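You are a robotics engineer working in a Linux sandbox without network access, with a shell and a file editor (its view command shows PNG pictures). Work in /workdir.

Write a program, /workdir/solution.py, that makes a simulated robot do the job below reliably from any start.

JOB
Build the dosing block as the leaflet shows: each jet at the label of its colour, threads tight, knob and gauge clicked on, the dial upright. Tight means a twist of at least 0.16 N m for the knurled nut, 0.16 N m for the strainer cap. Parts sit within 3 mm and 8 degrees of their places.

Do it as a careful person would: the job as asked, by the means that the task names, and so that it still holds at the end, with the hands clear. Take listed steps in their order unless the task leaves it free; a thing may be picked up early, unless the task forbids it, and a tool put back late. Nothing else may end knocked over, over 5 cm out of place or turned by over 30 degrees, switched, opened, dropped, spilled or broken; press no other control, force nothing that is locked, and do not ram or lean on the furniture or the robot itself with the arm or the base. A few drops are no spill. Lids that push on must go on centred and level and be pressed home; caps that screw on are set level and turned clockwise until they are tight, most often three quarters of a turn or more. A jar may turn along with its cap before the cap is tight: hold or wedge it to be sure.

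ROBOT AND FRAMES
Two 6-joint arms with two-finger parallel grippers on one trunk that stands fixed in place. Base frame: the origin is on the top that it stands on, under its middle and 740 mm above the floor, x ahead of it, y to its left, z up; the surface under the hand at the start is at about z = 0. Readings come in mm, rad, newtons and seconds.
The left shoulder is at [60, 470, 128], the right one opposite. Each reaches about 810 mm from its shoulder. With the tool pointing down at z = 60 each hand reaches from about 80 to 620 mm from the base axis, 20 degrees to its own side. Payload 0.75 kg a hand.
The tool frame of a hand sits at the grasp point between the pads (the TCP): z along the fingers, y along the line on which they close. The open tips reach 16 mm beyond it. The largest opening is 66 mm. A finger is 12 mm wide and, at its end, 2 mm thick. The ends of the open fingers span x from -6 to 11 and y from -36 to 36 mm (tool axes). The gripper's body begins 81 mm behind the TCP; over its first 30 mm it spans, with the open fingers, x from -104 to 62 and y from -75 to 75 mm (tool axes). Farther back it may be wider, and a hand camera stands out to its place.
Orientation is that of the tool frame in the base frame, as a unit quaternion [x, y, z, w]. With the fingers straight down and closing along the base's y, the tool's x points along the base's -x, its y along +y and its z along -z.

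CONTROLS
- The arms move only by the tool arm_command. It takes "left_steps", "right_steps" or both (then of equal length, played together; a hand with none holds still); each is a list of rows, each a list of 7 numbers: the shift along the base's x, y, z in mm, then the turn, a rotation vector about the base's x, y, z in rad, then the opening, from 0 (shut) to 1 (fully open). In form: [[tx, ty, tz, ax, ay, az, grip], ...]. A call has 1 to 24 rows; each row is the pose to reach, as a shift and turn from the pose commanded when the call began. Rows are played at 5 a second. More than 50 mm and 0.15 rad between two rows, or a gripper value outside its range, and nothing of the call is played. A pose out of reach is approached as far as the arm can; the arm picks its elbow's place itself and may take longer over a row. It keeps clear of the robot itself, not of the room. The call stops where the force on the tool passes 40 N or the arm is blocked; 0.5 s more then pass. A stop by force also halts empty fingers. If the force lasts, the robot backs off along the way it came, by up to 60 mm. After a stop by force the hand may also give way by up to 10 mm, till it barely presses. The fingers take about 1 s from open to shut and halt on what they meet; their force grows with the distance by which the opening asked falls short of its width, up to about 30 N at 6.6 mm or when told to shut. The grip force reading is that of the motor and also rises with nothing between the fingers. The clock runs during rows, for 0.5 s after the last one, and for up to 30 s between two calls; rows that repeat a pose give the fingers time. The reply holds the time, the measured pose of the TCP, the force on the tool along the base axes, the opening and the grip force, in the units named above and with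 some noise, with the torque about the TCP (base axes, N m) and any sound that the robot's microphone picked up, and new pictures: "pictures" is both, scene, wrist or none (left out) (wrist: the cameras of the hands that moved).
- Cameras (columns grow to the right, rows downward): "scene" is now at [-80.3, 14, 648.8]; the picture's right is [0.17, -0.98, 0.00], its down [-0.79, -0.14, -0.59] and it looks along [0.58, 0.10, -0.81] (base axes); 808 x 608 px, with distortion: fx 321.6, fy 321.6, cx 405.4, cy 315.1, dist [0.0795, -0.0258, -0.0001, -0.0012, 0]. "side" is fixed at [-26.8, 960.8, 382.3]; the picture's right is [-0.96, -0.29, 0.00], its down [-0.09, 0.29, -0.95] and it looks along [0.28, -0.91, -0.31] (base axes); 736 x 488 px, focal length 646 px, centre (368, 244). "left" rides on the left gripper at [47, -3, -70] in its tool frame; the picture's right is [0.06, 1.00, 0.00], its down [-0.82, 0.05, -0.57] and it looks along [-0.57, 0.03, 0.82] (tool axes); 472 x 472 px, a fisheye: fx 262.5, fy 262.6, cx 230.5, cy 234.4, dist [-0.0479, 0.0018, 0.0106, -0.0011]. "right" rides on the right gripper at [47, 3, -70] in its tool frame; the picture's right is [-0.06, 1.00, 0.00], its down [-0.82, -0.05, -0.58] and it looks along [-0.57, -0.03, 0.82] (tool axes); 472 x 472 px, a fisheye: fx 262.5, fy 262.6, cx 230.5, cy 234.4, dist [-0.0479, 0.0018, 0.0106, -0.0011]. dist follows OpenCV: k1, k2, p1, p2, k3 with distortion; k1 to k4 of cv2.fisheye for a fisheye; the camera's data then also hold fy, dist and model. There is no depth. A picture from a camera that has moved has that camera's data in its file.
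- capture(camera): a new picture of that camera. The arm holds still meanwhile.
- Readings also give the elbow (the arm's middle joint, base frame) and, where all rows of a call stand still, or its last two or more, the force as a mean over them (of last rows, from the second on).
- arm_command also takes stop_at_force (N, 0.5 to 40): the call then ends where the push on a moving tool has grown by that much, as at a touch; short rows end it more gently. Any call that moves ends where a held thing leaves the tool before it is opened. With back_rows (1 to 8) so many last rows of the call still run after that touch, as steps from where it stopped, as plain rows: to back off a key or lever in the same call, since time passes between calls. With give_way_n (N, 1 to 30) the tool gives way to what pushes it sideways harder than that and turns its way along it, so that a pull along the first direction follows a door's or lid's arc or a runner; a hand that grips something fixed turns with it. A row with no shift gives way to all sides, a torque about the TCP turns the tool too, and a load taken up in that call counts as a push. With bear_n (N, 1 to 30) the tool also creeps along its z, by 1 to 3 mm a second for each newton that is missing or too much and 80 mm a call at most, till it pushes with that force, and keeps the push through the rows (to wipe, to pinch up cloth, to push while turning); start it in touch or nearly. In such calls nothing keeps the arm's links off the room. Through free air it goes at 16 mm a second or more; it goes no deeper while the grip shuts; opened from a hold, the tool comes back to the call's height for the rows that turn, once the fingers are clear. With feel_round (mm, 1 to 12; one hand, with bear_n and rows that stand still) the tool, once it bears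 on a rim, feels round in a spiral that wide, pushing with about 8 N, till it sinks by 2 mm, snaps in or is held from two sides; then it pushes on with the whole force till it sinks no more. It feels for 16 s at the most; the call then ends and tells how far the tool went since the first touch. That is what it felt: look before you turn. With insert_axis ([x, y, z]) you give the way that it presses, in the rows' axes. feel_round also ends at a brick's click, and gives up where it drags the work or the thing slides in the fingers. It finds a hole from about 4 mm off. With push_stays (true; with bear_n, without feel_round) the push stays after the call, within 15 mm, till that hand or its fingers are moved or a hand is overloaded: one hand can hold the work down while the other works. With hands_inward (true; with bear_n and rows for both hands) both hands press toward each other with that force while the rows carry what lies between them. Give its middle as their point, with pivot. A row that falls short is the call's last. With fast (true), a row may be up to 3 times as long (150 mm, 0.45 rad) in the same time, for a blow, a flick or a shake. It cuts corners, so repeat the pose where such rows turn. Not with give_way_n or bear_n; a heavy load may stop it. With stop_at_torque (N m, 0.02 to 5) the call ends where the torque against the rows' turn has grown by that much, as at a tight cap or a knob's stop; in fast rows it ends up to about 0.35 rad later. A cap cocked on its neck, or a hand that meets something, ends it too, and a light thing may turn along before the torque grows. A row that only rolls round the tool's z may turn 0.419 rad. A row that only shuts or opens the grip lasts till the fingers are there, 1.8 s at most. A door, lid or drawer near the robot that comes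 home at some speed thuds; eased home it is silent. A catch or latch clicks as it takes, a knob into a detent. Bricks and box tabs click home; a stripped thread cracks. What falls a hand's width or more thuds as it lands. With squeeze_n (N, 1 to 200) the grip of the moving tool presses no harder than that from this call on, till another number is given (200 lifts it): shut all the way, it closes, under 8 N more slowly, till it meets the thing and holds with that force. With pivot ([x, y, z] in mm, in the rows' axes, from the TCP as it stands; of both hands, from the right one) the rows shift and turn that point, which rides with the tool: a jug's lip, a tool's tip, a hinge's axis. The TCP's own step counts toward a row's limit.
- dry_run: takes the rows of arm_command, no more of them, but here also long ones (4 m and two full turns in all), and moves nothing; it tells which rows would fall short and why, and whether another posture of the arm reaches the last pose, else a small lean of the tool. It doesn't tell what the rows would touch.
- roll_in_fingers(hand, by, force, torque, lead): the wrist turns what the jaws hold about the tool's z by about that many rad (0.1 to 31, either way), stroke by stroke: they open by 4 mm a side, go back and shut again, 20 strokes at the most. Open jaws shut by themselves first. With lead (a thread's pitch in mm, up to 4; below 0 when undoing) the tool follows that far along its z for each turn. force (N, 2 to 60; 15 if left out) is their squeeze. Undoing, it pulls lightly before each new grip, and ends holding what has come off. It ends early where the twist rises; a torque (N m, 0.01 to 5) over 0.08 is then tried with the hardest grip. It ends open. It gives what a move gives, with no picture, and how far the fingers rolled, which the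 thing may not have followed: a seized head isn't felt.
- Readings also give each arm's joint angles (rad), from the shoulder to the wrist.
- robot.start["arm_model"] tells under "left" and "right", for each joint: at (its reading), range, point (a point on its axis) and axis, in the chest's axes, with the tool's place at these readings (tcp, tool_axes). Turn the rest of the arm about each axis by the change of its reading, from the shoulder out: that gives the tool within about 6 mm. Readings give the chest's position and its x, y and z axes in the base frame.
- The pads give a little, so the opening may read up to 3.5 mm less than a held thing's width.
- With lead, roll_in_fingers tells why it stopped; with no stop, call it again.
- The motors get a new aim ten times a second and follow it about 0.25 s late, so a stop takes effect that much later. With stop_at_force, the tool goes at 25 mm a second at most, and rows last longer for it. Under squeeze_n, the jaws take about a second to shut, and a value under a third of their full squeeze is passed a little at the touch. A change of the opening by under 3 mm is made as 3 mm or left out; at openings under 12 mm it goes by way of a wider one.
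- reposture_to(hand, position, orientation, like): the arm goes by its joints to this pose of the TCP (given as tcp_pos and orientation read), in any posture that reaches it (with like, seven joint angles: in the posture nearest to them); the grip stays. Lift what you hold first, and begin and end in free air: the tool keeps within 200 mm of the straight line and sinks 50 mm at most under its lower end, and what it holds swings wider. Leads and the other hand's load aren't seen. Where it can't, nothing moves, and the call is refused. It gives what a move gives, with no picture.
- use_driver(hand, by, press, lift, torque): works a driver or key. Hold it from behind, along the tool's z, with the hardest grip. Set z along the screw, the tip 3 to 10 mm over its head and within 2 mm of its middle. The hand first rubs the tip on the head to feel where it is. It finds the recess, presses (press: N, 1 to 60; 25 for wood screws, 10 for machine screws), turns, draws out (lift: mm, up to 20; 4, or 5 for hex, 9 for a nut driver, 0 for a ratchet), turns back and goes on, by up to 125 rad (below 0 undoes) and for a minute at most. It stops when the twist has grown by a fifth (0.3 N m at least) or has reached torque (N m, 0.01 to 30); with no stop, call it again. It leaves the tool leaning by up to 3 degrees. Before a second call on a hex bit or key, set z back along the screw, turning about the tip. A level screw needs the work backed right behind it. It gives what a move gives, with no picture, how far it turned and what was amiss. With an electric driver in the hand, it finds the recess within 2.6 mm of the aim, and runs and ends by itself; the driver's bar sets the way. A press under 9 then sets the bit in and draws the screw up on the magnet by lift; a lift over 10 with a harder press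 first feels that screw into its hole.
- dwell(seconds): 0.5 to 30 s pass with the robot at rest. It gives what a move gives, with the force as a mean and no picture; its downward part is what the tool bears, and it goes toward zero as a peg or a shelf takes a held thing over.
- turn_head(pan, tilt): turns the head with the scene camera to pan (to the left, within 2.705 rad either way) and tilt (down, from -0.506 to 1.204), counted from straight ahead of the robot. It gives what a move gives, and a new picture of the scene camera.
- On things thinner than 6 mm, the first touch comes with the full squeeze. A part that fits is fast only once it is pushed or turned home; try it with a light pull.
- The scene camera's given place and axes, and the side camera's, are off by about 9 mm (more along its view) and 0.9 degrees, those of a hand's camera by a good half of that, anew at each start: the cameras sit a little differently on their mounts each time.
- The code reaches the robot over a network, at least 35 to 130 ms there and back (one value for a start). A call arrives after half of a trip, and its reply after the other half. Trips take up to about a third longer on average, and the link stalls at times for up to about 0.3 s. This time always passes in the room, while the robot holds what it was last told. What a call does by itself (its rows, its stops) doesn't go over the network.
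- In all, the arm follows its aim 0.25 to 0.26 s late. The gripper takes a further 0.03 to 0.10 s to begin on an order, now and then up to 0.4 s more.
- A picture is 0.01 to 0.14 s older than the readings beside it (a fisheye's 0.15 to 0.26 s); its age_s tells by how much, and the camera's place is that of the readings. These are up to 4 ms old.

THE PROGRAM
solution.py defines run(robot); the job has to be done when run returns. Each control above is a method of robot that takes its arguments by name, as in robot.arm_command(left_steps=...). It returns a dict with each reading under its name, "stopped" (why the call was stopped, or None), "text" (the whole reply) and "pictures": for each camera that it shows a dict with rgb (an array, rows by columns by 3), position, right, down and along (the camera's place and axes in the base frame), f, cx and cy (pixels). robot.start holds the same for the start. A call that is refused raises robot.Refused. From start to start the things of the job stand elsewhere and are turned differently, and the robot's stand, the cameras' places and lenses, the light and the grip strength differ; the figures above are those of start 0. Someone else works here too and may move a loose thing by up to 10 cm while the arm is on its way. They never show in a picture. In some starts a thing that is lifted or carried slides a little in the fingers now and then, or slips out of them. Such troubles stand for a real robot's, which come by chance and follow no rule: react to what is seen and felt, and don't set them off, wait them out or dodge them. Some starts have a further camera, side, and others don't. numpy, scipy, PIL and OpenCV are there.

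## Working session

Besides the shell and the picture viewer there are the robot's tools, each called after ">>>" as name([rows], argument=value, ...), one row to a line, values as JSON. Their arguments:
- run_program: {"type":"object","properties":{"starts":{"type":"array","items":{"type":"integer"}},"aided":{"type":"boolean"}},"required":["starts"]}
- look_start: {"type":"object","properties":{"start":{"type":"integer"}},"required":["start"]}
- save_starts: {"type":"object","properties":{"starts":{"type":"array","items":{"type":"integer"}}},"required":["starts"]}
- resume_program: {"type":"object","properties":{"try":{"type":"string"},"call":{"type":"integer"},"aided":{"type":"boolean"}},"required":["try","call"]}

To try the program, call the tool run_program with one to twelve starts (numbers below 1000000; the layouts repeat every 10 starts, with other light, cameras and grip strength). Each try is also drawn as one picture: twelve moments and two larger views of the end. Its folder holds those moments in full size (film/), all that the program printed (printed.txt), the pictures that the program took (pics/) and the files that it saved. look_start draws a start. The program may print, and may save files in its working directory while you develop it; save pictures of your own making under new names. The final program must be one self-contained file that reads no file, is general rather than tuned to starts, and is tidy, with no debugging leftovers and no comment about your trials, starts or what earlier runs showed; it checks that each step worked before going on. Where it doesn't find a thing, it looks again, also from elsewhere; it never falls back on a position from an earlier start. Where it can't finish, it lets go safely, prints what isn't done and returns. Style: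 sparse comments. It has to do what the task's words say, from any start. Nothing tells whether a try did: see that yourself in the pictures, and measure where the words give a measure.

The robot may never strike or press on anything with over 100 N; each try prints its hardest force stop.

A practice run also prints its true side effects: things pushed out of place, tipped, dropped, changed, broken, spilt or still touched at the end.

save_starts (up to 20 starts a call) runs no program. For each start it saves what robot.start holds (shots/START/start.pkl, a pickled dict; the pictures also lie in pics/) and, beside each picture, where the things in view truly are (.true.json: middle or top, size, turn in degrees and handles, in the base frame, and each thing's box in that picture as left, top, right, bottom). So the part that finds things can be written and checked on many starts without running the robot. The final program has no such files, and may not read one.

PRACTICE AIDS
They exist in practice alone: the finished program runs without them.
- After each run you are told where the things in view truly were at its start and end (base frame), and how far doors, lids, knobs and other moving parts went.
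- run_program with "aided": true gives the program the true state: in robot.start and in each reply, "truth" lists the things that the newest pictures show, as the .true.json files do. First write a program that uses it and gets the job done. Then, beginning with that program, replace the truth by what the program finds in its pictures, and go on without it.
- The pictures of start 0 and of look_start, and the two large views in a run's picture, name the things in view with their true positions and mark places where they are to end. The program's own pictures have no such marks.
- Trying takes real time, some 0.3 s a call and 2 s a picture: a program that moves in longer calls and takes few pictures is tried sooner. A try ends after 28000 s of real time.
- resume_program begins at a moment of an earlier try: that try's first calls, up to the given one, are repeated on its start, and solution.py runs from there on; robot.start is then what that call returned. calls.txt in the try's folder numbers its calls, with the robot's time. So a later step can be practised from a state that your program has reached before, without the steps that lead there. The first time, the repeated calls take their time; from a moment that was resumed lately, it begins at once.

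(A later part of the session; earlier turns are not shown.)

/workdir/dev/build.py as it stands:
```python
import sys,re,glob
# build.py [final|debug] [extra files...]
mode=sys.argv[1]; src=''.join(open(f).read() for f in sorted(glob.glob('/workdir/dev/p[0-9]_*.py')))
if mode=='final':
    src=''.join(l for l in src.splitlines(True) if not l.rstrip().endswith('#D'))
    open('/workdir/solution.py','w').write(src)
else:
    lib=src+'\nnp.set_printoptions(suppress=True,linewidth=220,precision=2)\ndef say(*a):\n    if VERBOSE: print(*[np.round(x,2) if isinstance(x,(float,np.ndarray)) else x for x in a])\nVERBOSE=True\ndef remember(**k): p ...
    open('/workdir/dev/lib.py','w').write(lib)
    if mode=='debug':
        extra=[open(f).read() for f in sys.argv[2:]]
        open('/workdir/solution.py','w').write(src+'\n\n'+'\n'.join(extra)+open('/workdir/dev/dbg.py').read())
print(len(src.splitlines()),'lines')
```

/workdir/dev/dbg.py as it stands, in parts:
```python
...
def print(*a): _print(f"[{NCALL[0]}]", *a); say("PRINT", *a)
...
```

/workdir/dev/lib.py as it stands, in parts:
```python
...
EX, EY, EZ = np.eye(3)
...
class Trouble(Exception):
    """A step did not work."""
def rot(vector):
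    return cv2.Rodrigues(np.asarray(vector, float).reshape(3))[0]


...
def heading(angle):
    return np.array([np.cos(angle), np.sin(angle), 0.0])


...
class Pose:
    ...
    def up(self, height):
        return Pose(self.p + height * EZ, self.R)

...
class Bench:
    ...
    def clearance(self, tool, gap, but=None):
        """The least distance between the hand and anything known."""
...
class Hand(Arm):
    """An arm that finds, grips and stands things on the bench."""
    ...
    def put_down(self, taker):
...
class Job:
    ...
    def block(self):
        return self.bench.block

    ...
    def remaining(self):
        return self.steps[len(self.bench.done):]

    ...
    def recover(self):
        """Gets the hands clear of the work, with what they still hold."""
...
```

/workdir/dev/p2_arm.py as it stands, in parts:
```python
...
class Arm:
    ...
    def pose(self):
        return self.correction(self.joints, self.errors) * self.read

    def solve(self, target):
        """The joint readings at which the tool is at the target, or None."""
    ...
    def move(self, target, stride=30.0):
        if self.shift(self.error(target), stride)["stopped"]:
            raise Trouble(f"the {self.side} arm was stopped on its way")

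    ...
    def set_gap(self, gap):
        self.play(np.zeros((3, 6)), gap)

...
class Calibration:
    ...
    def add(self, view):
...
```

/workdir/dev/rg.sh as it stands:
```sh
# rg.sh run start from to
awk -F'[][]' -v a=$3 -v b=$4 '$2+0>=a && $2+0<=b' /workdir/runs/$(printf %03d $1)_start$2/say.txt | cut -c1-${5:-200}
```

```bash
cd /workdir/dev; cat > xd.py <<'E'
SAVE=True
LOUD=1
_pick=Hand.pick
def pick(self, thing, tool):
    _pick(self, thing, tool)
    key=len(self.bench.done); b=self.bench
    if not hasattr(b,'sab'): b.sab=set()
    if key in b.sab: return
    b.sab.add(key)
    rng=np.random.default_rng(int(abs(b.block.pose.p[0])*1000)+key)
    if rng.random()>(0.4 if key<12 else 0.8): return
    mode=rng.choice(['drop','tilt'])
    if mode=='drop':
        self.move(self.pose.up(rng.uniform(0,70)))
    else:
        for _ in range(20):
            t=Pose(self.pose.p+25*EZ, rot(heading(rng.uniform(0,6.3))*rng.uniform(0.6,1.0))@self.pose.R)
            if self.solve(t) is not None and self.bench.clearance(t,66)>15: self.move(t); break
    print('SABOTAGE',mode,thing.kind.name,self.pose.p.round())
    self.set_gap(66); self.set_gap(0)
    raise Trouble('slipped')
Hand.pick=pick
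_persist=Job.persist
def persist(self,action,tries):
    if tries!=12: return _persist(self,action,tries)
    try: _persist(self,action,6)
    except Trouble:
        step=self.remaining[0]; print('SKIPPED',step.kind.name); self.recover()
        self.bench.done.append((step,Pose([*step.site[:2],step.seat])))
        for h in self.hands:
            if h.load: h.put_down(h)
Job.persist=persist
E
python build.py debug xd.py
```

```text
1733 lines
```

>>> run_program(starts=[30,31,32,33,34,35,36,37,38,39], aided=true)

```text
start 30: the program ran to its end; ended at 2123 s after 1448 calls; force stops 0; side effects: none; picture: runs/025_start30/film.png
truly, at the start (base frame, mm): dosing block middle [315.0, 106.0, 30.0], turned -166.0 degrees; check valve middle [405.0, 417.0, 17.0], turned -90.0 degrees; green jet middle [330.0, 293.0, 13.0], turned -90.0 degrees; hose tail middle [223.0, 487.0, 22.0], turned 121.0 degrees; check valve middle [405.0, 355.0, 17.0], turned -90.0 degrees; blue jet middle [292.0, 442.0, 13.0], turned 66.0 degrees; hose tail middle [161.0, 328.0, 22.0], turned 124.0 degrees; check valve middle [405.0, 293.0, 17.0], turned -90.0 degrees; red jet middle [318.0, 372.0, 13.0], turned 178.0 degrees; hose tail middle [170.0, 262.0, 22.0], turned 39.0 degrees; mesh strainer middle [330.0, -115.0, 24.0], turned -90.0 degrees; knurled nut middle [405.0, -107.0, 23.0], turned -90.0 degrees; knurled nut middle [405.0, -175.0, 23.0], turned -90.0 degrees; knurled nut middle [405.0, -243.0, 23.0], turned -90.0 degrees; strainer cap middle [337.0, -205.0, 26.0], turned -4.0 degrees; flow knob middle [227.0, -142.0, 15.0], turned 34.0 degrees
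truly, at the end (base frame, mm): dosing block middle [316.0, 106.0, 30.0], turned -167.0 degrees; check valve middle [252.0, 53.0, 59.0], turned 149.0 degrees; green jet middle [396.0, 88.0, 74.0], turned -73.0 degrees; hose tail middle [252.0, 54.0, 94.0], turned -42.0 degrees; check valve middle [397.0, 88.0, 59.0], turned -163.0 degrees; blue jet middle [324.0, 71.0, 74.0], turned -104.0 degrees; hose tail middle [324.0, 71.0, 94.0], turned 50.0 degrees; check valve middle [324.0, 71.0, 59.0], turned -140.0 degrees; red jet middle [252.0, 54.0, 74.0], turned 177.0 degrees; hose tail middle [396.0, 88.0, 94.0], turned 7.0 degrees; mesh strainer middle [381.0, 158.0, 58.0], turned 131.0 degrees; knurled nut middle [357.0, -168.0, 23.0], turned 52.0 degrees; knurled nut middle [324.0, 71.0, 71.0], turned 171.0 degrees; knurled nut middle [397.0, 88.0, 71.0], turned 20.0 degrees; strainer cap middle [380.0, 158.0, 64.0], turned 93.0 degrees; flow knob middle [308.0, 141.0, 49.0], turned 112.0 degrees
[66] SABOTAGE drop check valve [390. 298.  84.]
[68] attempt 1: slipped
[242] SABOTAGE drop blue jet [273. 442.  98.]
[244] attempt 1: slipped
[298] SABOTAGE tilt red jet [311. 379. 103.]
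[300] attempt 1: slipped
[309] attempt 2: the red jet is not where it was seen
[415] SABOTAGE drop hose tail [198. 488. 118.]
[417] attempt 1: slipped
[734] SABOTAGE drop knurled nut [ 401. -107.  128.]
[736] attempt 1: slipped
[845] attempt 1: the knurled nut is not where it was seen
[882] attempt 2: the fingers missed the knurled nut
[888] attempt 3: the knurled nut is not where it was seen
[902] attempt 4: the fingers missed the knurled nut
[908] attempt 5: the knurled nut is not where it was seen
[911] attempt 6: the knurled nut is not where it was seen
[911] SKIPPED knurled nut
[939] SABOTAGE tilt mesh strainer [ 333. -117.  106.]
[941] attempt 1: slipped
[949] attempt 2: the mesh strainer is not where it was seen
[1053] SABOTAGE tilt strainer cap [ 336. -199.  105.]
[1055] attempt 1: slipped
[1247] SABOTAGE drop gauge [ 135. -186.  119.]
[1249] attempt 1: slipped
[1351] SABOTAGE tilt flow knob [ 219. -138.   95.]
[1353] attempt 1: slipped
[1448] calls 1448 real 1765 cpu 190 sim 2123.1

start 31: the program ran to its end; ended at 2799 s after 1815 calls; force stops 0; side effects: none; picture: runs/025_start31/film.png
truly, at the start (base frame, mm): dosing block middle [376.0, 101.0, 30.0], turned -95.0 degrees; check valve middle [405.0, 417.0, 17.0], turned -90.0 degrees; green jet middle [330.0, 293.0, 13.0], turned -90.0 degrees; hose tail middle [237.0, 403.0, 26.0], turned -178.0 degrees; check valve middle [405.0, 355.0, 17.0], turned -90.0 degrees; blue jet middle [305.0, 441.0, 13.0], turned -155.0 degrees; hose tail middle [283.0, 337.0, 26.0], turned 102.0 degrees; check valve middle [405.0, 293.0, 17.0], turned -90.0 degrees; red jet middle [282.0, 381.0, 13.0], turned 159.0 degrees; hose tail middle [225.0, 318.0, 26.0], turned 86.0 degrees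; mesh strainer middle [330.0, -115.0, 24.0], turned -90.0 degrees; knurled nut middle [405.0, -107.0, 23.0], turned -90.0 degrees; knurled nut middle [405.0, -175.0, 23.0], turned -90.0 degrees; knurled nut middle [405.0, -243.0, 23.0], turned -90.0 degrees; strainer cap middle [339.0, -180.0, 26.0], turned -19.0 degrees; flow knob middle [185.0, -113.0, 11.0], turned 101.0 degrees
truly, at the end (base frame, mm): dosing block middle [375.0, 102.0, 30.0], turned -94.0 degrees; check valve middle [406.0, 24.0, 59.0], turned -72.0 degrees; green jet middle [416.0, 174.0, 74.0], turned -23.0 degrees; hose tail middle [410.0, 99.0, 94.0], turned -93.0 degrees; check valve middle [411.0, 99.0, 59.0], turned -80.0 degrees; blue jet middle [411.0, 99.0, 74.0], turned -85.0 degrees; hose tail middle [417.0, 174.0, 94.0], turned 171.0 degrees; check valve middle [416.0, 174.0, 59.0], turned -95.0 degrees; red jet middle [405.0, 24.0, 74.0], turned 153.0 degrees; hose tail middle [235.0, 276.0, 14.0], turned 42.0 degrees; mesh strainer middle [345.0, 179.0, 58.0], turned -81.0 degrees; knurled nut middle [417.0, 174.0, 71.0], turned 21.0 degrees; knurled nut middle [405.0, 24.0, 71.0], turned -34.0 degrees; knurled nut middle [411.0, 99.0, 71.0], turned 66.0 degrees; strainer cap middle [345.0, 179.0, 64.0], turned 106.0 degrees; flow knob middle [339.0, 105.0, 49.0], turned -23.0 degrees
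[65] SABOTAGE drop check valve [400. 409. 107.]
[67] attempt 1: slipped
[158] SABOTAGE drop check valve [395. 407.  98.]
[160] attempt 1: slipped
[168] attempt 2: the check valve is not where it was seen
[226] SABOTAGE drop green jet [322. 287. 116.]
[228] attempt 1: slipped
[438] SABOTAGE drop hose tail [219. 314.  79.]
[440] attempt 1: slipped
[463] attempt 2: the hose tail is not where it was seen
[518] attempt 1: the fingers missed the hose tail
[533] SABOTAGE tilt hose tail [255. 313.  91.]
[535] attempt 2: slipped
[552] attempt 3: the fingers missed the hose tail
[566] attempt 4: the fingers missed the hose tail
[567] attempt 5: the left arm was stopped on its way
[581] attempt 6: the fingers missed the hose tail
[581] SKIPPED hose tail
[740] SABOTAGE tilt knurled nut [ 399. -179.   99.]
[742] attempt 1: slipped
[907] SABOTAGE drop knurled nut [ 391. -205.   70.]
[909] attempt 1: slipped
[1070] SABOTAGE tilt mesh strainer [ 325. -119.  101.]
[1072] attempt 1: slipped
[1251] SABOTAGE tilt strainer cap [ 335. -185.  101.]
[1253] attempt 1: slipped
[1453] SABOTAGE tilt gauge [ 181. -286.  103.]
[1455] attempt 1: slipped
[1480] attempt 2: the fingers missed the gauge
[1529] attempt 3: the gauge is not where it was seen
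[1546] attempt 4: the gauge is not where it was seen
[1590] attempt 5: no gauge is to be found within reach
[1633] attempt 6: no gauge is to be found within reach
[1633] SKIPPED gauge
[1684] attempt 1: the flow knob has shifted in the fingers
[1815] calls 1815 real 2338 cpu 423 sim 2799.0

start 32: the program ran to its end; ended at 2900 s after 1795 calls; force stops 5, the hardest at 54 N; side effects: none; picture: runs/025_start32/film.png
truly, at the start (base frame, mm): dosing block middle [307.0, 100.0, 30.0], turned -163.0 degrees; check valve middle [405.0, 417.0, 17.0], turned -90.0 degrees; green jet middle [330.0, 293.0, 13.0], turned -90.0 degrees; hose tail middle [300.0, 398.0, 26.0], turned -173.0 degrees; check valve middle [405.0, 355.0, 17.0], turned -90.0 degrees; blue jet middle [276.0, 487.0, 9.0], turned -107.0 degrees; hose tail middle [182.0, 244.0, 22.0], turned -142.0 degrees; check valve middle [405.0, 293.0, 17.0], turned -90.0 degrees; red jet middle [330.0, 355.0, 13.0], turned -90.0 degrees; hose tail middle [167.0, 348.0, 22.0], turned 13.0 degrees; mesh strainer middle [330.0, -115.0, 24.0], turned -90.0 degrees; knurled nut middle [405.0, -107.0, 23.0], turned -90.0 degrees; knurled nut middle [405.0, -175.0, 23.0], turned -90.0 degrees; knurled nut middle [405.0, -243.0, 23.0], turned -90.0 degrees; strainer cap middle [322.0, -202.0, 26.0], turned -104.0 degrees; flow knob middle [259.0, -155.0, 15.0], turned 25.0 degrees
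truly, at the end (base frame, mm): dosing block middle [307.0, 103.0, 30.0], turned -162.0 degrees; check valve middle [318.0, 69.0, 59.0], turned 137.0 degrees; green jet middle [390.0, 92.0, 74.0], turned -64.0 degrees; hose tail middle [390.0, 93.0, 94.0], turned 117.0 degrees; check valve middle [390.0, 92.0, 59.0], turned -160.0 degrees; blue jet middle [318.0, 69.0, 74.0], turned 180.0 degrees; hose tail middle [249.0, 45.0, 94.0], turned 151.0 degrees; check valve middle [248.0, 45.0, 59.0], turned 60.0 degrees; red jet middle [248.0, 45.0, 74.0], turned 171.0 degrees; hose tail middle [318.0, 70.0, 94.0], turned -165.0 degrees; mesh strainer middle [243.0, -18.0, 10.0], turned -49.0 degrees; knurled nut middle [390.0, 93.0, 71.0], turned -32.0 degrees; knurled nut middle [247.0, 45.0, 71.0], turned -65.0 degrees; knurled nut middle [319.0, 69.0, 71.0], turned -18.0 degrees; strainer cap middle [367.0, 161.0, 64.0], turned -28.0 degrees; flow knob middle [296.0, 137.0, 49.0], turned -180.0 degrees
[69] SABOTAGE tilt check valve [404. 283. 102.]
[71] attempt 1: slipped
[136] SABOTAGE drop check valve [408. 265. 128.]
[138] attempt 1: slipped
[190] SABOTAGE drop check valve [396. 358. 111.]
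[192] attempt 1: slipped
[364] SABOTAGE drop hose tail [170. 240. 117.]
[366] attempt 1: slipped
[424] SABOTAGE drop hose tail [177. 250. 106.]
[426] attempt 1: slipped
[509] attempt 1: the fingers missed the hose tail
[622] attempt 2: the fingers missed the hose tail
[682] attempt 3: the fingers missed the hose tail
[693] attempt 4: the hose tail is not where it was seen
[1083] SABOTAGE drop knurled nut [ 389. -182.  122.]
[1085] attempt 1: slipped
[1231] attempt 1: the mesh strainer is not where it was seen
[1276] attempt 2: no mesh strainer is to be found within reach
[1292] attempt 3: the mesh strainer is not where it was seen
[1346] attempt 4: the left arm was stopped on its way
[1359] attempt 5: the left arm was stopped on its way
[1372] attempt 6: the left arm was stopped on its way
[1372] SKIPPED mesh strainer
[1390] SABOTAGE drop strainer cap [ 307. -209.  141.]
[1392] attempt 1: slipped
[1420] attempt 2: the left arm was stopped on its way
[1424] attempt 3: the left arm was stopped on its way
[1638] SABOTAGE tilt gauge [  61. -175.  104.]
[1640] attempt 1: slipped
[1652] attempt 2: the gauge is not where it was seen
[1665] attempt 3: the gauge is not where it was seen
[1681] attempt 4: the gauge is not where it was seen
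[1695] attempt 5: the gauge is not where it was seen
[1708] attempt 6: the gauge is not where it was seen
[1708] SKIPPED gauge
[1795] calls 1795 real 2390 cpu 361 sim 2900.2

start 33: the program ran to its end; ended at 1924 s after 1073 calls; force stops 12, the hardest at 49 N; side effects: none; picture: runs/025_start33/film.png
truly, at the start (base frame, mm): dosing block middle [357.0, 150.0, 30.0], turned -85.0 degrees; check valve middle [405.0, 467.0, 17.0], turned -90.0 degrees; green jet middle [330.0, 343.0, 13.0], turned -90.0 degrees; hose tail middle [278.0, 457.0, 26.0], turned 103.0 degrees; check valve middle [405.0, 405.0, 17.0], turned -90.0 degrees; blue jet middle [330.0, 467.0, 13.0], turned -90.0 degrees; hose tail middle [176.0, 299.0, 22.0], turned 102.0 degrees; check valve middle [405.0, 343.0, 17.0], turned -90.0 degrees; red jet middle [327.0, 426.0, 13.0], turned -134.0 degrees; hose tail middle [287.0, 356.0, 26.0], turned 25.0 degrees; mesh strainer middle [330.0, -65.0, 24.0], turned -90.0 degrees; knurled nut middle [405.0, -57.0, 23.0], turned -90.0 degrees; knurled nut middle [405.0, -125.0, 23.0], turned -90.0 degrees; knurled nut middle [405.0, -193.0, 23.0], turned -90.0 degrees; strainer cap middle [345.0, -254.0, 22.0], turned 130.0 degrees; flow knob middle [173.0, -22.0, 11.0], turned 9.0 degrees
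truly, at the end (base frame, mm): dosing block middle [357.0, 150.0, 30.0], turned -85.0 degrees; check valve middle [400.0, 79.0, 59.0], turned 133.0 degrees; green jet middle [386.0, 228.0, 74.0], turned 179.0 degrees; hose tail middle [290.0, 454.0, 29.0], turned 98.0 degrees; check valve middle [393.0, 154.0, 59.0], turned -75.0 degrees; blue jet middle [319.0, 443.0, 13.0], turned 86.0 degrees; hose tail middle [393.0, 154.0, 94.0], turned 151.0 degrees; check valve middle [386.0, 228.0, 59.0], turned -26.0 degrees; red jet middle [400.0, 79.0, 74.0], turned 76.0 degrees; hose tail middle [386.0, 228.0, 94.0], turned 105.0 degrees; mesh strainer middle [439.0, -35.0, 18.0], turned -50.0 degrees; knurled nut middle [427.0, -87.0, 23.0], turned 160.0 degrees; knurled nut middle [386.0, 228.0, 71.0], turned 28.0 degrees; knurled nut middle [393.0, 154.0, 71.0], turned 40.0 degrees; strainer cap middle [345.0, -254.0, 22.0], turned 130.0 degrees; flow knob middle [173.0, -22.0, 11.0], turned 9.0 degrees
[143] SABOTAGE drop check valve [420. 455. 144.]
[145] attempt 1: slipped
[206] SABOTAGE tilt green jet [345. 342. 100.]
[208] attempt 1: slipped
[259] SABOTAGE drop blue jet [345. 459.  98.]
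[261] attempt 1: slipped
[274] attempt 2: the left arm was stopped on its way
[282] attempt 3: the left arm was stopped on its way
[297] attempt 4: the left arm was stopped on its way
[306] attempt 5: the left arm was stopped on its way
[314] attempt 6: the left arm was stopped on its way
[314] SKIPPED blue jet
[328] SABOTAGE tilt red jet [339. 411.  90.]
[330] attempt 1: slipped
[466] SABOTAGE tilt hose tail [292. 454. 114.]
[468] attempt 1: slipped
[513] attempt 2: no hose tail is to be found within reach
[557] attempt 3: no hose tail is to be found within reach
[600] attempt 4: no hose tail is to be found within reach
[644] attempt 5: no hose tail is to be found within reach
[687] attempt 6: no hose tail is to be found within reach
[687] SKIPPED hose tail
[833] SABOTAGE tilt knurled nut [408. -66.  86.]
[835] attempt 1: slipped
[986] attempt 1: the knurled nut is not where it was seen
[997] attempt 2: the knurled nut is not where it was seen
[1008] attempt 3: the knurled nut is not where it was seen
[1015] attempt 4: the knurled nut is not where it was seen
[1024] attempt 5: the knurled nut is not where it was seen
[1028] attempt 6: the knurled nut is not where it was seen
[1028] SKIPPED knurled nut
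[1043] SABOTAGE drop mesh strainer [330. -76. 129.]
[1045] attempt 1: slipped
[1049] attempt 2: the left arm was stopped on its way
[1055] attempt 3: the left arm was stopped on its way
[1056] attempt 4: the left arm was stopped on its way
[1058] attempt 5: the left arm was stopped on its way
[1063] attempt 6: the left arm was stopped on its way
[1063] SKIPPED mesh strainer
[1066] attempt 1: the left arm was stopped on its way
[1067] attempt 2: the left arm was stopped on its way
[1068] attempt 3: the left arm was stopped on its way
[1069] attempt 4: the left arm was stopped on its way
[1070] attempt 5: the left arm was stopped on its way
[1071] attempt 6: the left arm was stopped on its way
[1071] SKIPPED strainer cap
[1072] not done: strainer cap, gauge, flow knob
[1073] the hands could not be withdrawn
[1073] calls 1073 real 1576 cpu 299 sim 1923.7

start 34: the program ran to its end; ended at 2957 s after 1729 calls; force stops 0; side effects: none; picture: runs/025_start34/film.png
truly, at the start (base frame, mm): dosing block middle [281.0, 112.0, 30.0], turned -3.0 degrees; check valve middle [405.0, 417.0, 17.0], turned -90.0 degrees; green jet middle [330.0, 293.0, 13.0], turned -90.0 degrees; hose tail middle [240.0, 398.0, 26.0], turned -37.0 degrees; check valve middle [405.0, 355.0, 17.0], turned -90.0 degrees; blue jet middle [316.0, 421.0, 13.0], turned -38.0 degrees; hose tail middle [171.0, 253.0, 22.0], turned 124.0 degrees; check valve middle [405.0, 293.0, 17.0], turned -90.0 degrees; red jet middle [299.0, 330.0, 13.0], turned -50.0 degrees; hose tail middle [180.0, 347.0, 22.0], turned 78.0 degrees; mesh strainer middle [330.0, -115.0, 24.0], turned -90.0 degrees; knurled nut middle [405.0, -107.0, 23.0], turned -90.0 degrees; knurled nut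 middle [405.0, -175.0, 23.0], turned -90.0 degrees; knurled nut middle [405.0, -243.0, 23.0], turned -90.0 degrees; strainer cap middle [345.0, -226.0, 26.0], turned -172.0 degrees; flow knob middle [233.0, -164.0, 15.0], turned -93.0 degrees
truly, at the end (base frame, mm): dosing block middle [281.0, 112.0, 30.0], turned -3.0 degrees; check valve middle [358.0, 143.0, 59.0], turned 84.0 degrees; green jet middle [209.0, 151.0, 74.0], turned 17.0 degrees; hose tail middle [89.0, 168.0, 10.0], turned -65.0 degrees; check valve middle [284.0, 147.0, 59.0], turned -64.0 degrees; blue jet middle [284.0, 147.0, 74.0], turned -46.0 degrees; hose tail middle [209.0, 151.0, 94.0], turned -14.0 degrees; check valve middle [209.0, 152.0, 59.0], turned 176.0 degrees; red jet middle [358.0, 143.0, 74.0], turned -72.0 degrees; hose tail middle [284.0, 147.0, 94.0], turned -120.0 degrees; mesh strainer middle [209.0, -20.0, 10.0], turned -121.0 degrees; knurled nut middle [284.0, 148.0, 71.0], turned -160.0 degrees; knurled nut middle [358.0, 143.0, 71.0], turned 29.0 degrees; knurled nut middle [209.0, 152.0, 71.0], turned -131.0 degrees; strainer cap middle [205.0, 80.0, 64.0], turned -13.0 degrees; flow knob middle [233.0, -165.0, 15.0], turned -93.0 degrees
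hin reach
[1408] attempt 4: no mesh strainer is to be found within reach
[1452] attempt 5: no mesh strainer is to be found within reach
[1481] attempt 6: the mesh strainer is not where it was seen
[1481] SKIPPED mesh strainer
[1495] SABOTAGE tilt strainer cap [ 337. -232.  103.]
[1497] attempt 1: slipped
[1683] SABOTAGE drop gauge [ 246. -256.   96.]
[1685] attempt 1: slipped
[1703] attempt 2: the right arm was stopped on its way
[1714] attempt 3: the gauge is not where it was seen
[1722] attempt 4: the gauge is not where it was seen
[1729] Traceback (most recent call last):
  File "solution.py", line 1827, in run
    try: _run(Spy(robot))
         ~~~~^^^^^^^^^^^^
  File "solution.py", line 1733, in run
    Job(robot).work()
    ~~~~~~~~~~~~~~~^^
  File "solution.py", line 1722, in work
    self.persist(self.fit_next, 12)
    ~~~~~~~~~~~~^^^^^^^^^^^^^^^^^^^
  File "solution.py", line 1761, in persist
    try: _persist(self,action,6)
         ~~~~~~~~^^^^^^^^^^^^^^^
  File "solution.py", line 1705, in persist
    return action(attempt)
  File "solution.py", line 1680, in fit_next
    self.fetch(hand, step)
    ~~~~~~~~~~^^^^^^^^^^^^
  File "solution.py", line 1478, in fetch
    hand.pick(*hand.inspect(thing, lambda held: turned and min(9, self.spin_for(hand, step, held)[0] / 2)))
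               ~~~~~~~~~~~~^^^^^^^^^^^^^^^^^^^^^^^^^^^^^^^^^^^^^^^^^^^^^^^^^^^^^^^^^^^^^^^^^^^^^^^^^^^^^^^
  File "solution.py", line 1221, in inspect
    thing.refine(view, self.bench.loose)
    ~~~~~~~~~~~~^^^^^^^^^^^^^^^^^^^^^^^^
  File "solution.py", line 860, in refine
    self.fit(view, (2, 2, 2, 0.05, 0.05, 0.05), (1.5, 1, 0.7), others)
    ~~~~~~~~^^^^^^^^^^^^^^^^^^^^^^^^^^^^^^^^^^^^^^^^^^^^^^^^^^^^^^^^^^
  File "solution.py", line 825, in fit
    match = align(view, self.outline(view, others), self.middle, spread, [max(1.5, mm * sharp) for mm in reaches])
  File "solution.py", line 285, in align
    shown = edges.only(view.sees(about(centre, scale @ x)(edges.points)))
                       ~~~~~~~~~^^^^^^^^^^^^^^^^^^^^^^^^^^^^^^^^^^^^^^^^
  File "solution.py", line 167, in sees
    return sample(self.free, self.project(points)) > 0.9
           ~~~~~~^^^^^^^^^^^^^^^^^^^^^^^^^^^^^^^^^
  File "solution.py", line 111, in sample
    values = cv2.remap(image, flat, None, cv2.INTER_LINEAR)
cv2.error: OpenCV(4.12.0) /io/opencv/modules/imgproc/src/imgwarp.cpp:1703: error: (-215:Assertion failed) !_map1.empty() in function 'remap'


[1729] calls 1729 real 2350 cpu 407 sim 2956.9

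start 35: the program ran to its end; ended at 2323 s after 1492 calls; force stops 0; side effects: none; picture: runs/025_start35/film.png
truly, at the start (base frame, mm): dosing block middle [331.0, 98.0, 30.0], turned -173.0 degrees; check valve middle [404.0, 466.0, 17.0], turned -90.0 degrees; green jet middle [328.0, 343.0, 13.0], turned -90.0 degrees; hose tail middle [254.0, 482.0, 26.0], turned 21.0 degrees; check valve middle [404.0, 404.0, 17.0], turned -91.0 degrees; blue jet middle [330.0, 486.0, 13.0], turned -172.0 degrees; hose tail middle [165.0, 349.0, 22.0], turned 52.0 degrees; check valve middle [403.0, 342.0, 17.0], turned -91.0 degrees; red jet middle [292.0, 398.0, 13.0], turned 37.0 degrees; hose tail middle [248.0, 400.0, 26.0], turned -24.0 degrees; mesh strainer middle [330.0, -65.0, 24.0], turned -90.0 degrees; knurled nut middle [405.0, -57.0, 23.0], turned -90.0 degrees; knurled nut middle [405.0, -125.0, 23.0], turned -90.0 degrees; knurled nut middle [405.0, -193.0, 23.0], turned -90.0 degrees; strainer cap middle [289.0, -262.0, 22.0], turned 105.0 degrees; flow knob middle [175.0, -97.0, 11.0], turned 57.0 degrees
truly, at the end (base frame, mm): dosing block middle [331.0, 101.0, 30.0], turned -172.0 degrees; check valve middle [411.0, 76.0, 59.0], turned 178.0 degrees; green jet middle [410.0, 76.0, 74.0], turned -92.0 degrees; hose tail middle [336.0, 66.0, 94.0], turned -66.0 degrees; check valve middle [262.0, 55.0, 59.0], turned 134.0 degrees; blue jet middle [336.0, 65.0, 74.0], turned 6.0 degrees; hose tail middle [262.0, 55.0, 94.0], turned 121.0 degrees; check valve middle [336.0, 65.0, 59.0], turned -157.0 degrees; red jet middle [262.0, 55.0, 74.0], turned -88.0 degrees; hose tail middle [411.0, 76.0, 94.0], turned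 -104.0 degrees; mesh strainer middle [400.0, 146.0, 58.0], turned -68.0 degrees; knurled nut middle [336.0, 65.0, 71.0], turned -94.0 degrees; knurled nut middle [411.0, 76.0, 71.0], turned 3.0 degrees; knurled nut middle [402.0, -195.0, 23.0], turned -87.0 degrees; strainer cap middle [400.0, 147.0, 64.0], turned 90.0 degrees; flow knob middle [326.0, 136.0, 49.0], turned 150.0 degrees
[66] SABOTAGE tilt check valve [407. 402. 103.]
[68] attempt 1: slipped
[172] SABOTAGE drop check valve [441. 431.  63.]
[174] attempt 1: slipped
[280] SABOTAGE drop blue jet [332. 477. 115.]
[282] attempt 1: slipped
[414] SABOTAGE drop hose tail [253. 480.  80.]
[416] attempt 1: slipped
[585] SABOTAGE drop knurled nut [ 402. -195.  109.]
[587] attempt 1: slipped
[892] attempt 1: the knurled nut is not where it was seen
[904] attempt 2: the knurled nut is not where it was seen
[916] attempt 3: the knurled nut is not where it was seen
[949] attempt 4: the knurled nut is not where it was seen
[974] attempt 5: the fingers missed the knurled nut
[980] attempt 6: the knurled nut is not where it was seen
[980] SKIPPED knurled nut
[992] SABOTAGE drop mesh strainer [330. -69. 150.]
[994] attempt 1: slipped
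[1098] SABOTAGE drop strainer cap [ 283. -264.  108.]
[1100] attempt 1: slipped
[1295] SABOTAGE drop gauge [ 184. -166.  115.]
[1297] attempt 1: slipped
[1311] attempt 2: the gauge is not where it was seen
[1348] attempt 3: the gauge is not where it was seen
[1355] attempt 4: the gauge is not where it was seen
[1360] attempt 5: the gauge is not where it was seen
[1365] attempt 6: the gauge is not where it was seen
[1365] SKIPPED gauge
[1382] SABOTAGE drop flow knob [173. -99. 100.]
[1384] attempt 1: slipped
[1426] attempt 2: the flow knob did not go into its place
[1492] calls 1492 real 2127 cpu 310 sim 2322.8

start 36: the program ran to its end; ended at 2429 s after 1552 calls; force stops 0; side effects: dose knob on the floor; picture: runs/025_start36/film.png
truly, at the start (base frame, mm): dosing block middle [273.0, 91.0, 30.0], turned 177.0 degrees; check valve middle [405.0, 417.0, 17.0], turned -90.0 degrees; green jet middle [330.0, 293.0, 13.0], turned -90.0 degrees; hose tail middle [271.0, 383.0, 26.0], turned -166.0 degrees; check valve middle [405.0, 355.0, 17.0], turned -90.0 degrees; blue jet middle [277.0, 481.0, 9.0], turned 145.0 degrees; hose tail middle [180.0, 309.0, 22.0], turned -112.0 degrees; check valve middle [405.0, 293.0, 17.0], turned -90.0 degrees; red jet middle [310.0, 356.0, 13.0], turned 167.0 degrees; hose tail middle [232.0, 292.0, 26.0], turned -143.0 degrees; mesh strainer middle [330.0, -115.0, 24.0], turned -90.0 degrees; knurled nut middle [405.0, -107.0, 23.0], turned -90.0 degrees; knurled nut middle [405.0, -175.0, 23.0], turned -90.0 degrees; knurled nut middle [405.0, -243.0, 23.0], turned -90.0 degrees; strainer cap middle [330.0, -225.0, 26.0], turned -90.0 degrees; flow knob middle [163.0, -161.0, 11.0], turned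 164.0 degrees
truly, at the end (base frame, mm): dosing block middle [272.0, 93.0, 30.0], turned 177.0 degrees; check valve middle [270.0, 57.0, 59.0], turned 161.0 degrees; green jet middle [344.0, 53.0, 74.0], turned -94.0 degrees; hose tail middle [344.0, 53.0, 94.0], turned 178.0 degrees; check valve middle [344.0, 53.0, 59.0], turned -124.0 degrees; blue jet middle [270.0, 57.0, 74.0], turned 38.0 degrees; hose tail middle [270.0, 57.0, 94.0], turned 178.0 degrees; check valve middle [195.0, 62.0, 59.0], turned 146.0 degrees; red jet middle [195.0, 62.0, 74.0], turned 41.0 degrees; hose tail middle [195.0, 62.0, 94.0], turned -22.0 degrees; mesh strainer middle [349.0, 124.0, 58.0], turned 175.0 degrees; knurled nut middle [195.0, 61.0, 71.0], turned -125.0 degrees; knurled nut middle [270.0, 57.0, 71.0], turned 35.0 degrees; knurled nut middle [345.0, 53.0, 71.0], turned 4.0 degrees; strainer cap middle [349.0, 125.0, 64.0], turned -73.0 degrees; flow knob middle [-764.0, 265.0, -729.0], turned 163.0 degrees
[324] SABOTAGE drop hose tail [224. 301.  82.]
[326] attempt 1: slipped
[385] SABOTAGE drop hose tail [222. 310. 112.]
[387] attempt 1: slipped
[599] SABOTAGE drop knurled nut [ 398. -105.  109.]
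[601] attempt 1: slipped
[917] SABOTAGE drop mesh strainer [ 324. -111.  133.]
[919] attempt 1: slipped
[1020] SABOTAGE tilt strainer cap [ 324. -224.  107.]
[1022] attempt 1: slipped
[1218] SABOTAGE tilt gauge [ 253. -213.  111.]
[1220] attempt 1: slipped
[1324] SABOTAGE tilt flow knob [ 161. -158.   94.]
[1326] attempt 1: slipped
[1374] attempt 2: no flow knob is to be found within reach
[1418] attempt 3: no flow knob is to be found within reach
[1462] attempt 4: no flow knob is to be found within reach
[1506] attempt 5: no flow knob is to be found within reach
[1549] attempt 6: no flow knob is to be found within reach
[1549] SKIPPED flow knob
[1552] calls 1552 real 2103 cpu 292 sim 2429.0

start 37: the program ran to its end; ended at 1123 s after 793 calls; force stops 0; side effects: none; picture: runs/025_start37/film.png
truly, at the start (base frame, mm): dosing block middle [335.0, 78.0, 30.0], turned -86.0 degrees; check valve middle [405.0, 417.0, 17.0], turned -90.0 degrees; green jet middle [330.0, 293.0, 13.0], turned -90.0 degrees; hose tail middle [322.0, 489.0, 22.0], turned 171.0 degrees; check valve middle [405.0, 355.0, 17.0], turned -90.0 degrees; blue jet middle [285.0, 484.0, 9.0], turned -1.0 degrees; hose tail middle [189.0, 317.0, 22.0], turned 14.0 degrees; check valve middle [405.0, 293.0, 17.0], turned -90.0 degrees; red jet middle [304.0, 353.0, 13.0], turned 73.0 degrees; hose tail middle [255.0, 293.0, 26.0], turned -90.0 degrees; mesh strainer middle [330.0, -115.0, 24.0], turned -90.0 degrees; knurled nut middle [405.0, -107.0, 23.0], turned -90.0 degrees; knurled nut middle [405.0, -175.0, 23.0], turned -90.0 degrees; knurled nut middle [405.0, -243.0, 23.0], turned -90.0 degrees; strainer cap middle [348.0, -169.0, 26.0], turned -170.0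 degrees; flow knob middle [160.0, -157.0, 11.0], turned -144.0 degrees
truly, at the end (base frame, mm): dosing block middle [335.0, 78.0, 30.0], turned -86.0 degrees; check valve middle [366.0, 155.0, 59.0], turned -27.0 degrees; green jet middle [366.0, 155.0, 74.0], turned 5.0 degrees; hose tail middle [366.0, 155.0, 94.0], turned 144.0 degrees; check valve middle [377.0, 6.0, 59.0], turned 168.0 degrees; blue jet middle [371.0, 81.0, 74.0], turned 34.0 degrees; hose tail middle [126.0, -79.0, 10.0], turned -133.0 degrees; check valve middle [371.0, 80.0, 59.0], turned -56.0 degrees; red jet middle [377.0, 5.0, 74.0], turned 46.0 degrees; hose tail middle [113.0, 117.0, 10.0], turned 159.0 degrees; mesh strainer middle [330.0, -115.0, 24.0], turned -90.0 degrees; knurled nut middle [405.0, -107.0, 23.0], turned -90.0 degrees; knurled nut middle [405.0, -175.0, 23.0], turned -90.0 degrees; knurled nut middle [405.0, -243.0, 23.0], turned -90.0 degrees; strainer cap middle [348.0, -169.0, 26.0], turned -170.0 degrees; flow knob middle [160.0, -157.0, 11.0], turned -144.0 degrees
[138] SABOTAGE drop check valve [404. 346.  83.]
[140] attempt 1: slipped
[339] SABOTAGE drop hose tail [252. 285. 107.]
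[341] attempt 1: slipped
[396] SABOTAGE tilt hose tail [188. 305. 104.]
[398] attempt 1: slipped
[414] attempt 2: the fingers missed the hose tail
[428] attempt 3: the fingers missed the hose tail
[429] attempt 4: the left arm was stopped on its way
[480] attempt 5: the fingers missed the hose tail
[501] attempt 6: the fingers missed the hose tail
[501] SKIPPED hose tail
[517] SABOTAGE tilt hose tail [174. 161.  83.]
[519] attempt 1: slipped
[619] attempt 2: the fingers missed the hose tail
[641] attempt 3: the fingers missed the hose tail
[734] attempt 4: the fingers missed the hose tail
[750] attempt 5: the left arm was stopped on its way
[785] attempt 6: the fingers missed the hose tail
[785] SKIPPED hose tail
[786] not done: hose tail, knurled nut, knurled nut, knurled nut, mesh strainer, strainer cap, gauge, flow knob
[793] calls 793 real 1156 cpu 124 sim 1123.3

start 38: the program ran to its end; ended at 905 s after 659 calls; force stops 0; side effects: none; picture: runs/025_start38/film.png
truly, at the start (base frame, mm): dosing block middle [346.0, 94.0, 30.0], turned -94.0 degrees; check valve middle [405.0, 417.0, 17.0], turned -90.0 degrees; green jet middle [330.0, 293.0, 13.0], turned -90.0 degrees; hose tail middle [226.0, 473.0, 22.0], turned 104.0 degrees; check valve middle [405.0, 355.0, 17.0], turned -90.0 degrees; blue jet middle [281.0, 494.0, 9.0], turned 56.0 degrees; hose tail middle [165.0, 293.0, 22.0], turned -27.0 degrees; check valve middle [405.0, 293.0, 17.0], turned -90.0 degrees; red jet middle [277.0, 402.0, 13.0], turned -84.0 degrees; hose tail middle [191.0, 343.0, 22.0], turned 73.0 degrees; mesh strainer middle [330.0, -115.0, 24.0], turned -90.0 degrees; knurled nut middle [405.0, -107.0, 23.0], turned -90.0 degrees;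 knurled nut middle [405.0, -175.0, 23.0], turned -90.0 degrees; knurled nut middle [405.0, -243.0, 23.0], turned -90.0 degrees; strainer cap middle [93.0, -224.0, 22.0], turned 78.0 degrees; flow knob middle [179.0, -109.0, 11.0], turned 154.0 degrees
truly, at the end (base frame, mm): dosing block middle [346.0, 94.0, 30.0], turned -94.0 degrees; check valve middle [381.0, 92.0, 59.0], turned -152.0 degrees; green jet middle [386.0, 166.0, 74.0], turned 105.0 degrees; hose tail middle [381.0, 92.0, 94.0], turned -52.0 degrees; check valve middle [386.0, 167.0, 59.0], turned -20.0 degrees; blue jet middle [381.0, 92.0, 74.0], turned 54.0 degrees; hose tail middle [253.0, 208.0, 10.0], turned 33.0 degrees; check valve middle [377.0, 18.0, 59.0], turned -178.0 degrees; red jet middle [376.0, 17.0, 74.0], turned -86.0 degrees; hose tail middle [386.0, 166.0, 94.0], turned 98.0 degrees; mesh strainer middle [330.0, -115.0, 24.0], turned -90.0 degrees; knurled nut middle [405.0, -107.0, 23.0], turned -90.0 degrees; knurled nut middle [405.0, -175.0, 23.0], turned -90.0 degrees; knurled nut middle [405.0, -243.0, 23.0], turned -90.0 degrees; strainer cap middle [93.0, -224.0, 22.0], turned 78.0 degrees; flow knob middle [179.0, -109.0, 11.0], turned 154.0 degrees
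[104] SABOTAGE tilt check valve [409. 285. 105.]
[106] attempt 1: slipped
[237] SABOTAGE tilt green jet [331. 280.  93.]
[239] attempt 1: slipped
[248] attempt 2: the green jet is not where it was seen
[458] SABOTAGE tilt hose tail [162. 289.  97.]
[460] attempt 1: slipped
[609] attempt 1: the fingers missed the hose tail
[613] attempt 2: the hose tail is not where it was seen
[619] attempt 3: the hose tail is not where it was seen
[634] attempt 4: the fingers missed the hose tail
[635] attempt 5: the left arm was stopped on its way
[655] attempt 6: the fingers missed the hose tail
[655] SKIPPED hose tail
[656] not done: hose tail, knurled nut, knurled nut, knurled nut, mesh strainer, strainer cap, gauge, flow knob
[659] calls 659 real 985 cpu 133 sim 905.1

start 39: the program ran to its end; ended at 2144 s after 1481 calls; force stops 0; side effects: dose jet1 on the floor; picture: runs/025_start39/film.png
truly, at the start (base frame, mm): dosing block middle [301.0, 109.0, 30.0], turned 6.0 degrees; check valve middle [405.0, 417.0, 17.0], turned -90.0 degrees; green jet middle [330.0, 293.0, 13.0], turned -90.0 degrees; hose tail middle [190.0, 461.0, 22.0], turned -71.0 degrees; check valve middle [405.0, 355.0, 17.0], turned -90.0 degrees; blue jet middle [319.0, 450.0, 13.0], turned 54.0 degrees; hose tail middle [173.0, 352.0, 22.0], turned -101.0 degrees; check valve middle [405.0, 293.0, 17.0], turned -90.0 degrees; red jet middle [330.0, 355.0, 13.0], turned -90.0 degrees; hose tail middle [162.0, 304.0, 22.0], turned 169.0 degrees; mesh strainer middle [330.0, -115.0, 24.0], turned -90.0 degrees; knurled nut middle [405.0, -107.0, 23.0], turned -90.0 degrees; knurled nut middle [405.0, -175.0, 23.0], turned -90.0 degrees; knurled nut middle [405.0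, -243.0, 23.0], turned -90.0 degrees; strainer cap middle [110.0, -205.0, 22.0], turned 110.0 degrees; flow knob middle [151.0, -101.0, 11.0], turned 87.0 degrees
truly, at the end (base frame, mm): dosing block middle [301.0, 109.0, 30.0], turned 6.0 degrees; check valve middle [372.0, 152.0, 59.0], turned -59.0 degrees; green jet middle [223.0, 136.0, 74.0], turned 111.0 degrees; hose tail middle [372.0, 152.0, 94.0], turned -50.0 degrees; check valve middle [297.0, 145.0, 59.0], turned -83.0 degrees; blue jet middle [855.0, 1119.0, -731.0], turned 161.0 degrees; hose tail middle [223.0, 136.0, 94.0], turned -34.0 degrees; check valve middle [223.0, 136.0, 59.0], turned 112.0 degrees; red jet middle [371.0, 152.0, 74.0], turned -8.0 degrees; hose tail middle [297.0, 144.0, 94.0], turned -144.0 degrees; mesh strainer middle [230.0, 65.0, 58.0], turned -140.0 degrees; knurled nut middle [297.0, 145.0, 71.0], turned -86.0 degrees; knurled nut middle [401.0, -248.0, 24.0], turned 67.0 degrees; knurled nut middle [223.0, 137.0, 71.0], turned 163.0 degrees; strainer cap middle [230.0, 65.0, 64.0], turned -136.0 degrees; flow knob middle [305.0, 73.0, 49.0], turned 24.0 degrees
[107] SABOTAGE drop check valve [413. 427. 105.]
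[109] attempt 1: slipped
[170] SABOTAGE tilt check valve [359. 419. 104.]
[172] attempt 1: slipped
[313] SABOTAGE tilt blue jet [331. 459.  95.]
[315] attempt 1: slipped
[358] attempt 2: the fingers missed the blue jet
[368] attempt 3: the blue jet is not where it was seen
[386] attempt 4: the blue jet is not where it was seen
[392] attempt 5: the blue jet is not where it was seen
[400] attempt 6: the blue jet is not where it was seen
[400] SKIPPED blue jet
[525] SABOTAGE drop hose tail [201. 471. 139.]
[527] attempt 1: slipped
[582] SABOTAGE drop hose tail [200. 488.  92.]
[584] attempt 1: slipped
[783] SABOTAGE tilt knurled nut [ 410. -172.   95.]
[785] attempt 1: slipped
[960] attempt 1: the knurled nut is not where it was seen
[982] attempt 2: the knurled nut is not where it was seen
[991] attempt 3: the knurled nut is not where it was seen
[996] attempt 4: the knurled nut is not where it was seen
[1000] attempt 5: the knurled nut is not where it was seen
[1012] attempt 6: the knurled nut is not where it was seen
[1012] SKIPPED knurled nut
[1026] SABOTAGE drop mesh strainer [ 337. -109.   96.]
[1028] attempt 1: slipped
[1116] SABOTAGE drop strainer cap [ 116. -201.  130.]
[1118] attempt 1: slipped
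[1316] SABOTAGE drop gauge [ 263. -215.   90.]
[1318] attempt 1: slipped
[1416] SABOTAGE tilt flow knob [ 156. -103.   83.]
[1418] attempt 1: slipped
[1481] calls 1481 real 1872 cpu 226 sim 2144.3
```

```bash
cd /workdir/dev; bash rg.sh 25 33 259 298 190 | grep -v "^.*PRINT attempt [3-9]"; echo; bash rg.sh 25 33 1043 1066 190
```

```text
[259] PRINT SABOTAGE drop blue jet [345. 459.  98.]
[261] PRINT attempt 1: slipped
[267]  observed [('red jet', 336, 421, 11, 0.93, 0.0), ('blue jet', 328, 442, 11, 0.79, 1.5), ('hose tail', 295, 351, 24, 0.71, 0.0)]
[270]  observed [('red jet', 337, 421, 11, 0.93, 0.0), ('hose tail', 296, 352, 27, 0.93, 0.0), ('blue jet', 329, 442, 12, 0.74, 1.6), ('hose tail', 288, 453, 28, 0.59, 0.0)]
[271] seen blue jet [320.49 442.47  11.98] 91.91 0.74 90.97
[274] STOPPED stopped in row 2 (left hand): the force on the tool passed its limit at 40 N (the readings are from after the stop); the commanded pose is now the measured one
[274] PRINT attempt 2: the left arm was stopped on its way
[278]  observed [('red jet', 338, 420, 12, 0.98, 0.0), ('hose tail', 296, 352, 27, 0.91, 0.0), ('blue jet', 329, 442, 11, 0.81, 1.6), ('hose tail', 288, 453, 28, 0.71, 0.0)]
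[279] seen blue jet [320.8  442.79  11.16] 92.54 0.81 168.21
[282] STOPPED stopped in row 1 (left hand): the force on the tool passed its limit at 49 N (the readings are from after the stop); the commanded pose is now the measured one
[287]  observed [('red jet', 339, 420, 11, 0.92, 0.0), ('hose tail', 295, 352, 27, 0.9, 0.0), ('blue jet', 326, 442, 15, 0.74, 0.0), ('hose tail', 287, 453, 29, 0.67, 0.0)]
[288] seen blue jet [326.08 442.1    7.7 ] 0.73 0.7 -0.0
[290]  observed [('red jet', 339, 419, 11, 0.92, 0.0), ('blue jet', 329, 441, 11, 0.83, 1.6), ('hose tail', 288, 453, 29, 0.6, 0.0)]
[291] seen blue jet [320.48 442.02  11.06] 92.33 0.78 93.51
[293]  observed [('red jet', 338, 420, 13, 0.96, 0.0), ('hose tail', 296, 352, 27, 0.86, 0.0), ('blue jet', 329, 442, 11, 0.74, 1.6), ('hose tail', 288, 453, 28, 0.64, 0.0)]
[294] seen blue jet [320.41 443.02  11.81] 92.42 0.72 167.87
[297] STOPPED stopped in row 2 (left hand): the force on the tool passed its limit at 45 N (the readings are from after the stop); the commanded pose is now the measured one

[1043] SHORT
[1043] PRINT SABOTAGE drop mesh strainer [330. -76. 129.]
[1045] PRINT attempt 1: slipped
[1049] STOPPED stopped in row 1 (left hand): the force on the tool passed its limit at 40 N (the readings are from after the stop); the commanded pose is now the measured one
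[1049] PRINT attempt 2: the left arm was stopped on its way
[1052] SHORT
[1053] SHORT
[1054] SHORT
[1055] STOPPED stopped in row 6 (left hand): the arm was blocked; the commanded pose is now the measured one
[1055] PRINT attempt 3: the left arm was stopped on its way
[1056] STOPPED stopped in row 2 (left hand): the arm was blocked; the commanded pose is now the measured one
[1056] PRINT attempt 4: the left arm was stopped on its way
[1058] STOPPED stopped in row 2 (left hand): the arm was blocked; the commanded pose is now the measured one
[1058] PRINT attempt 5: the left arm was stopped on its way
[1062] SHORT
[1063] STOPPED stopped in row 1 (left hand): the arm was blocked; the commanded pose is now the measured one
[1063] SHORT
[1063] PRINT attempt 6: the left arm was stopped on its way
[1063] PRINT SKIPPED mesh strainer
[1063] checkpoint 13
[1065] SHORT
[1066] STOPPED stopped in row 6 (left hand): the arm was blocked; the commanded pose is now the measured one
[1066] PRINT attempt 1: the left arm was stopped on its way
```

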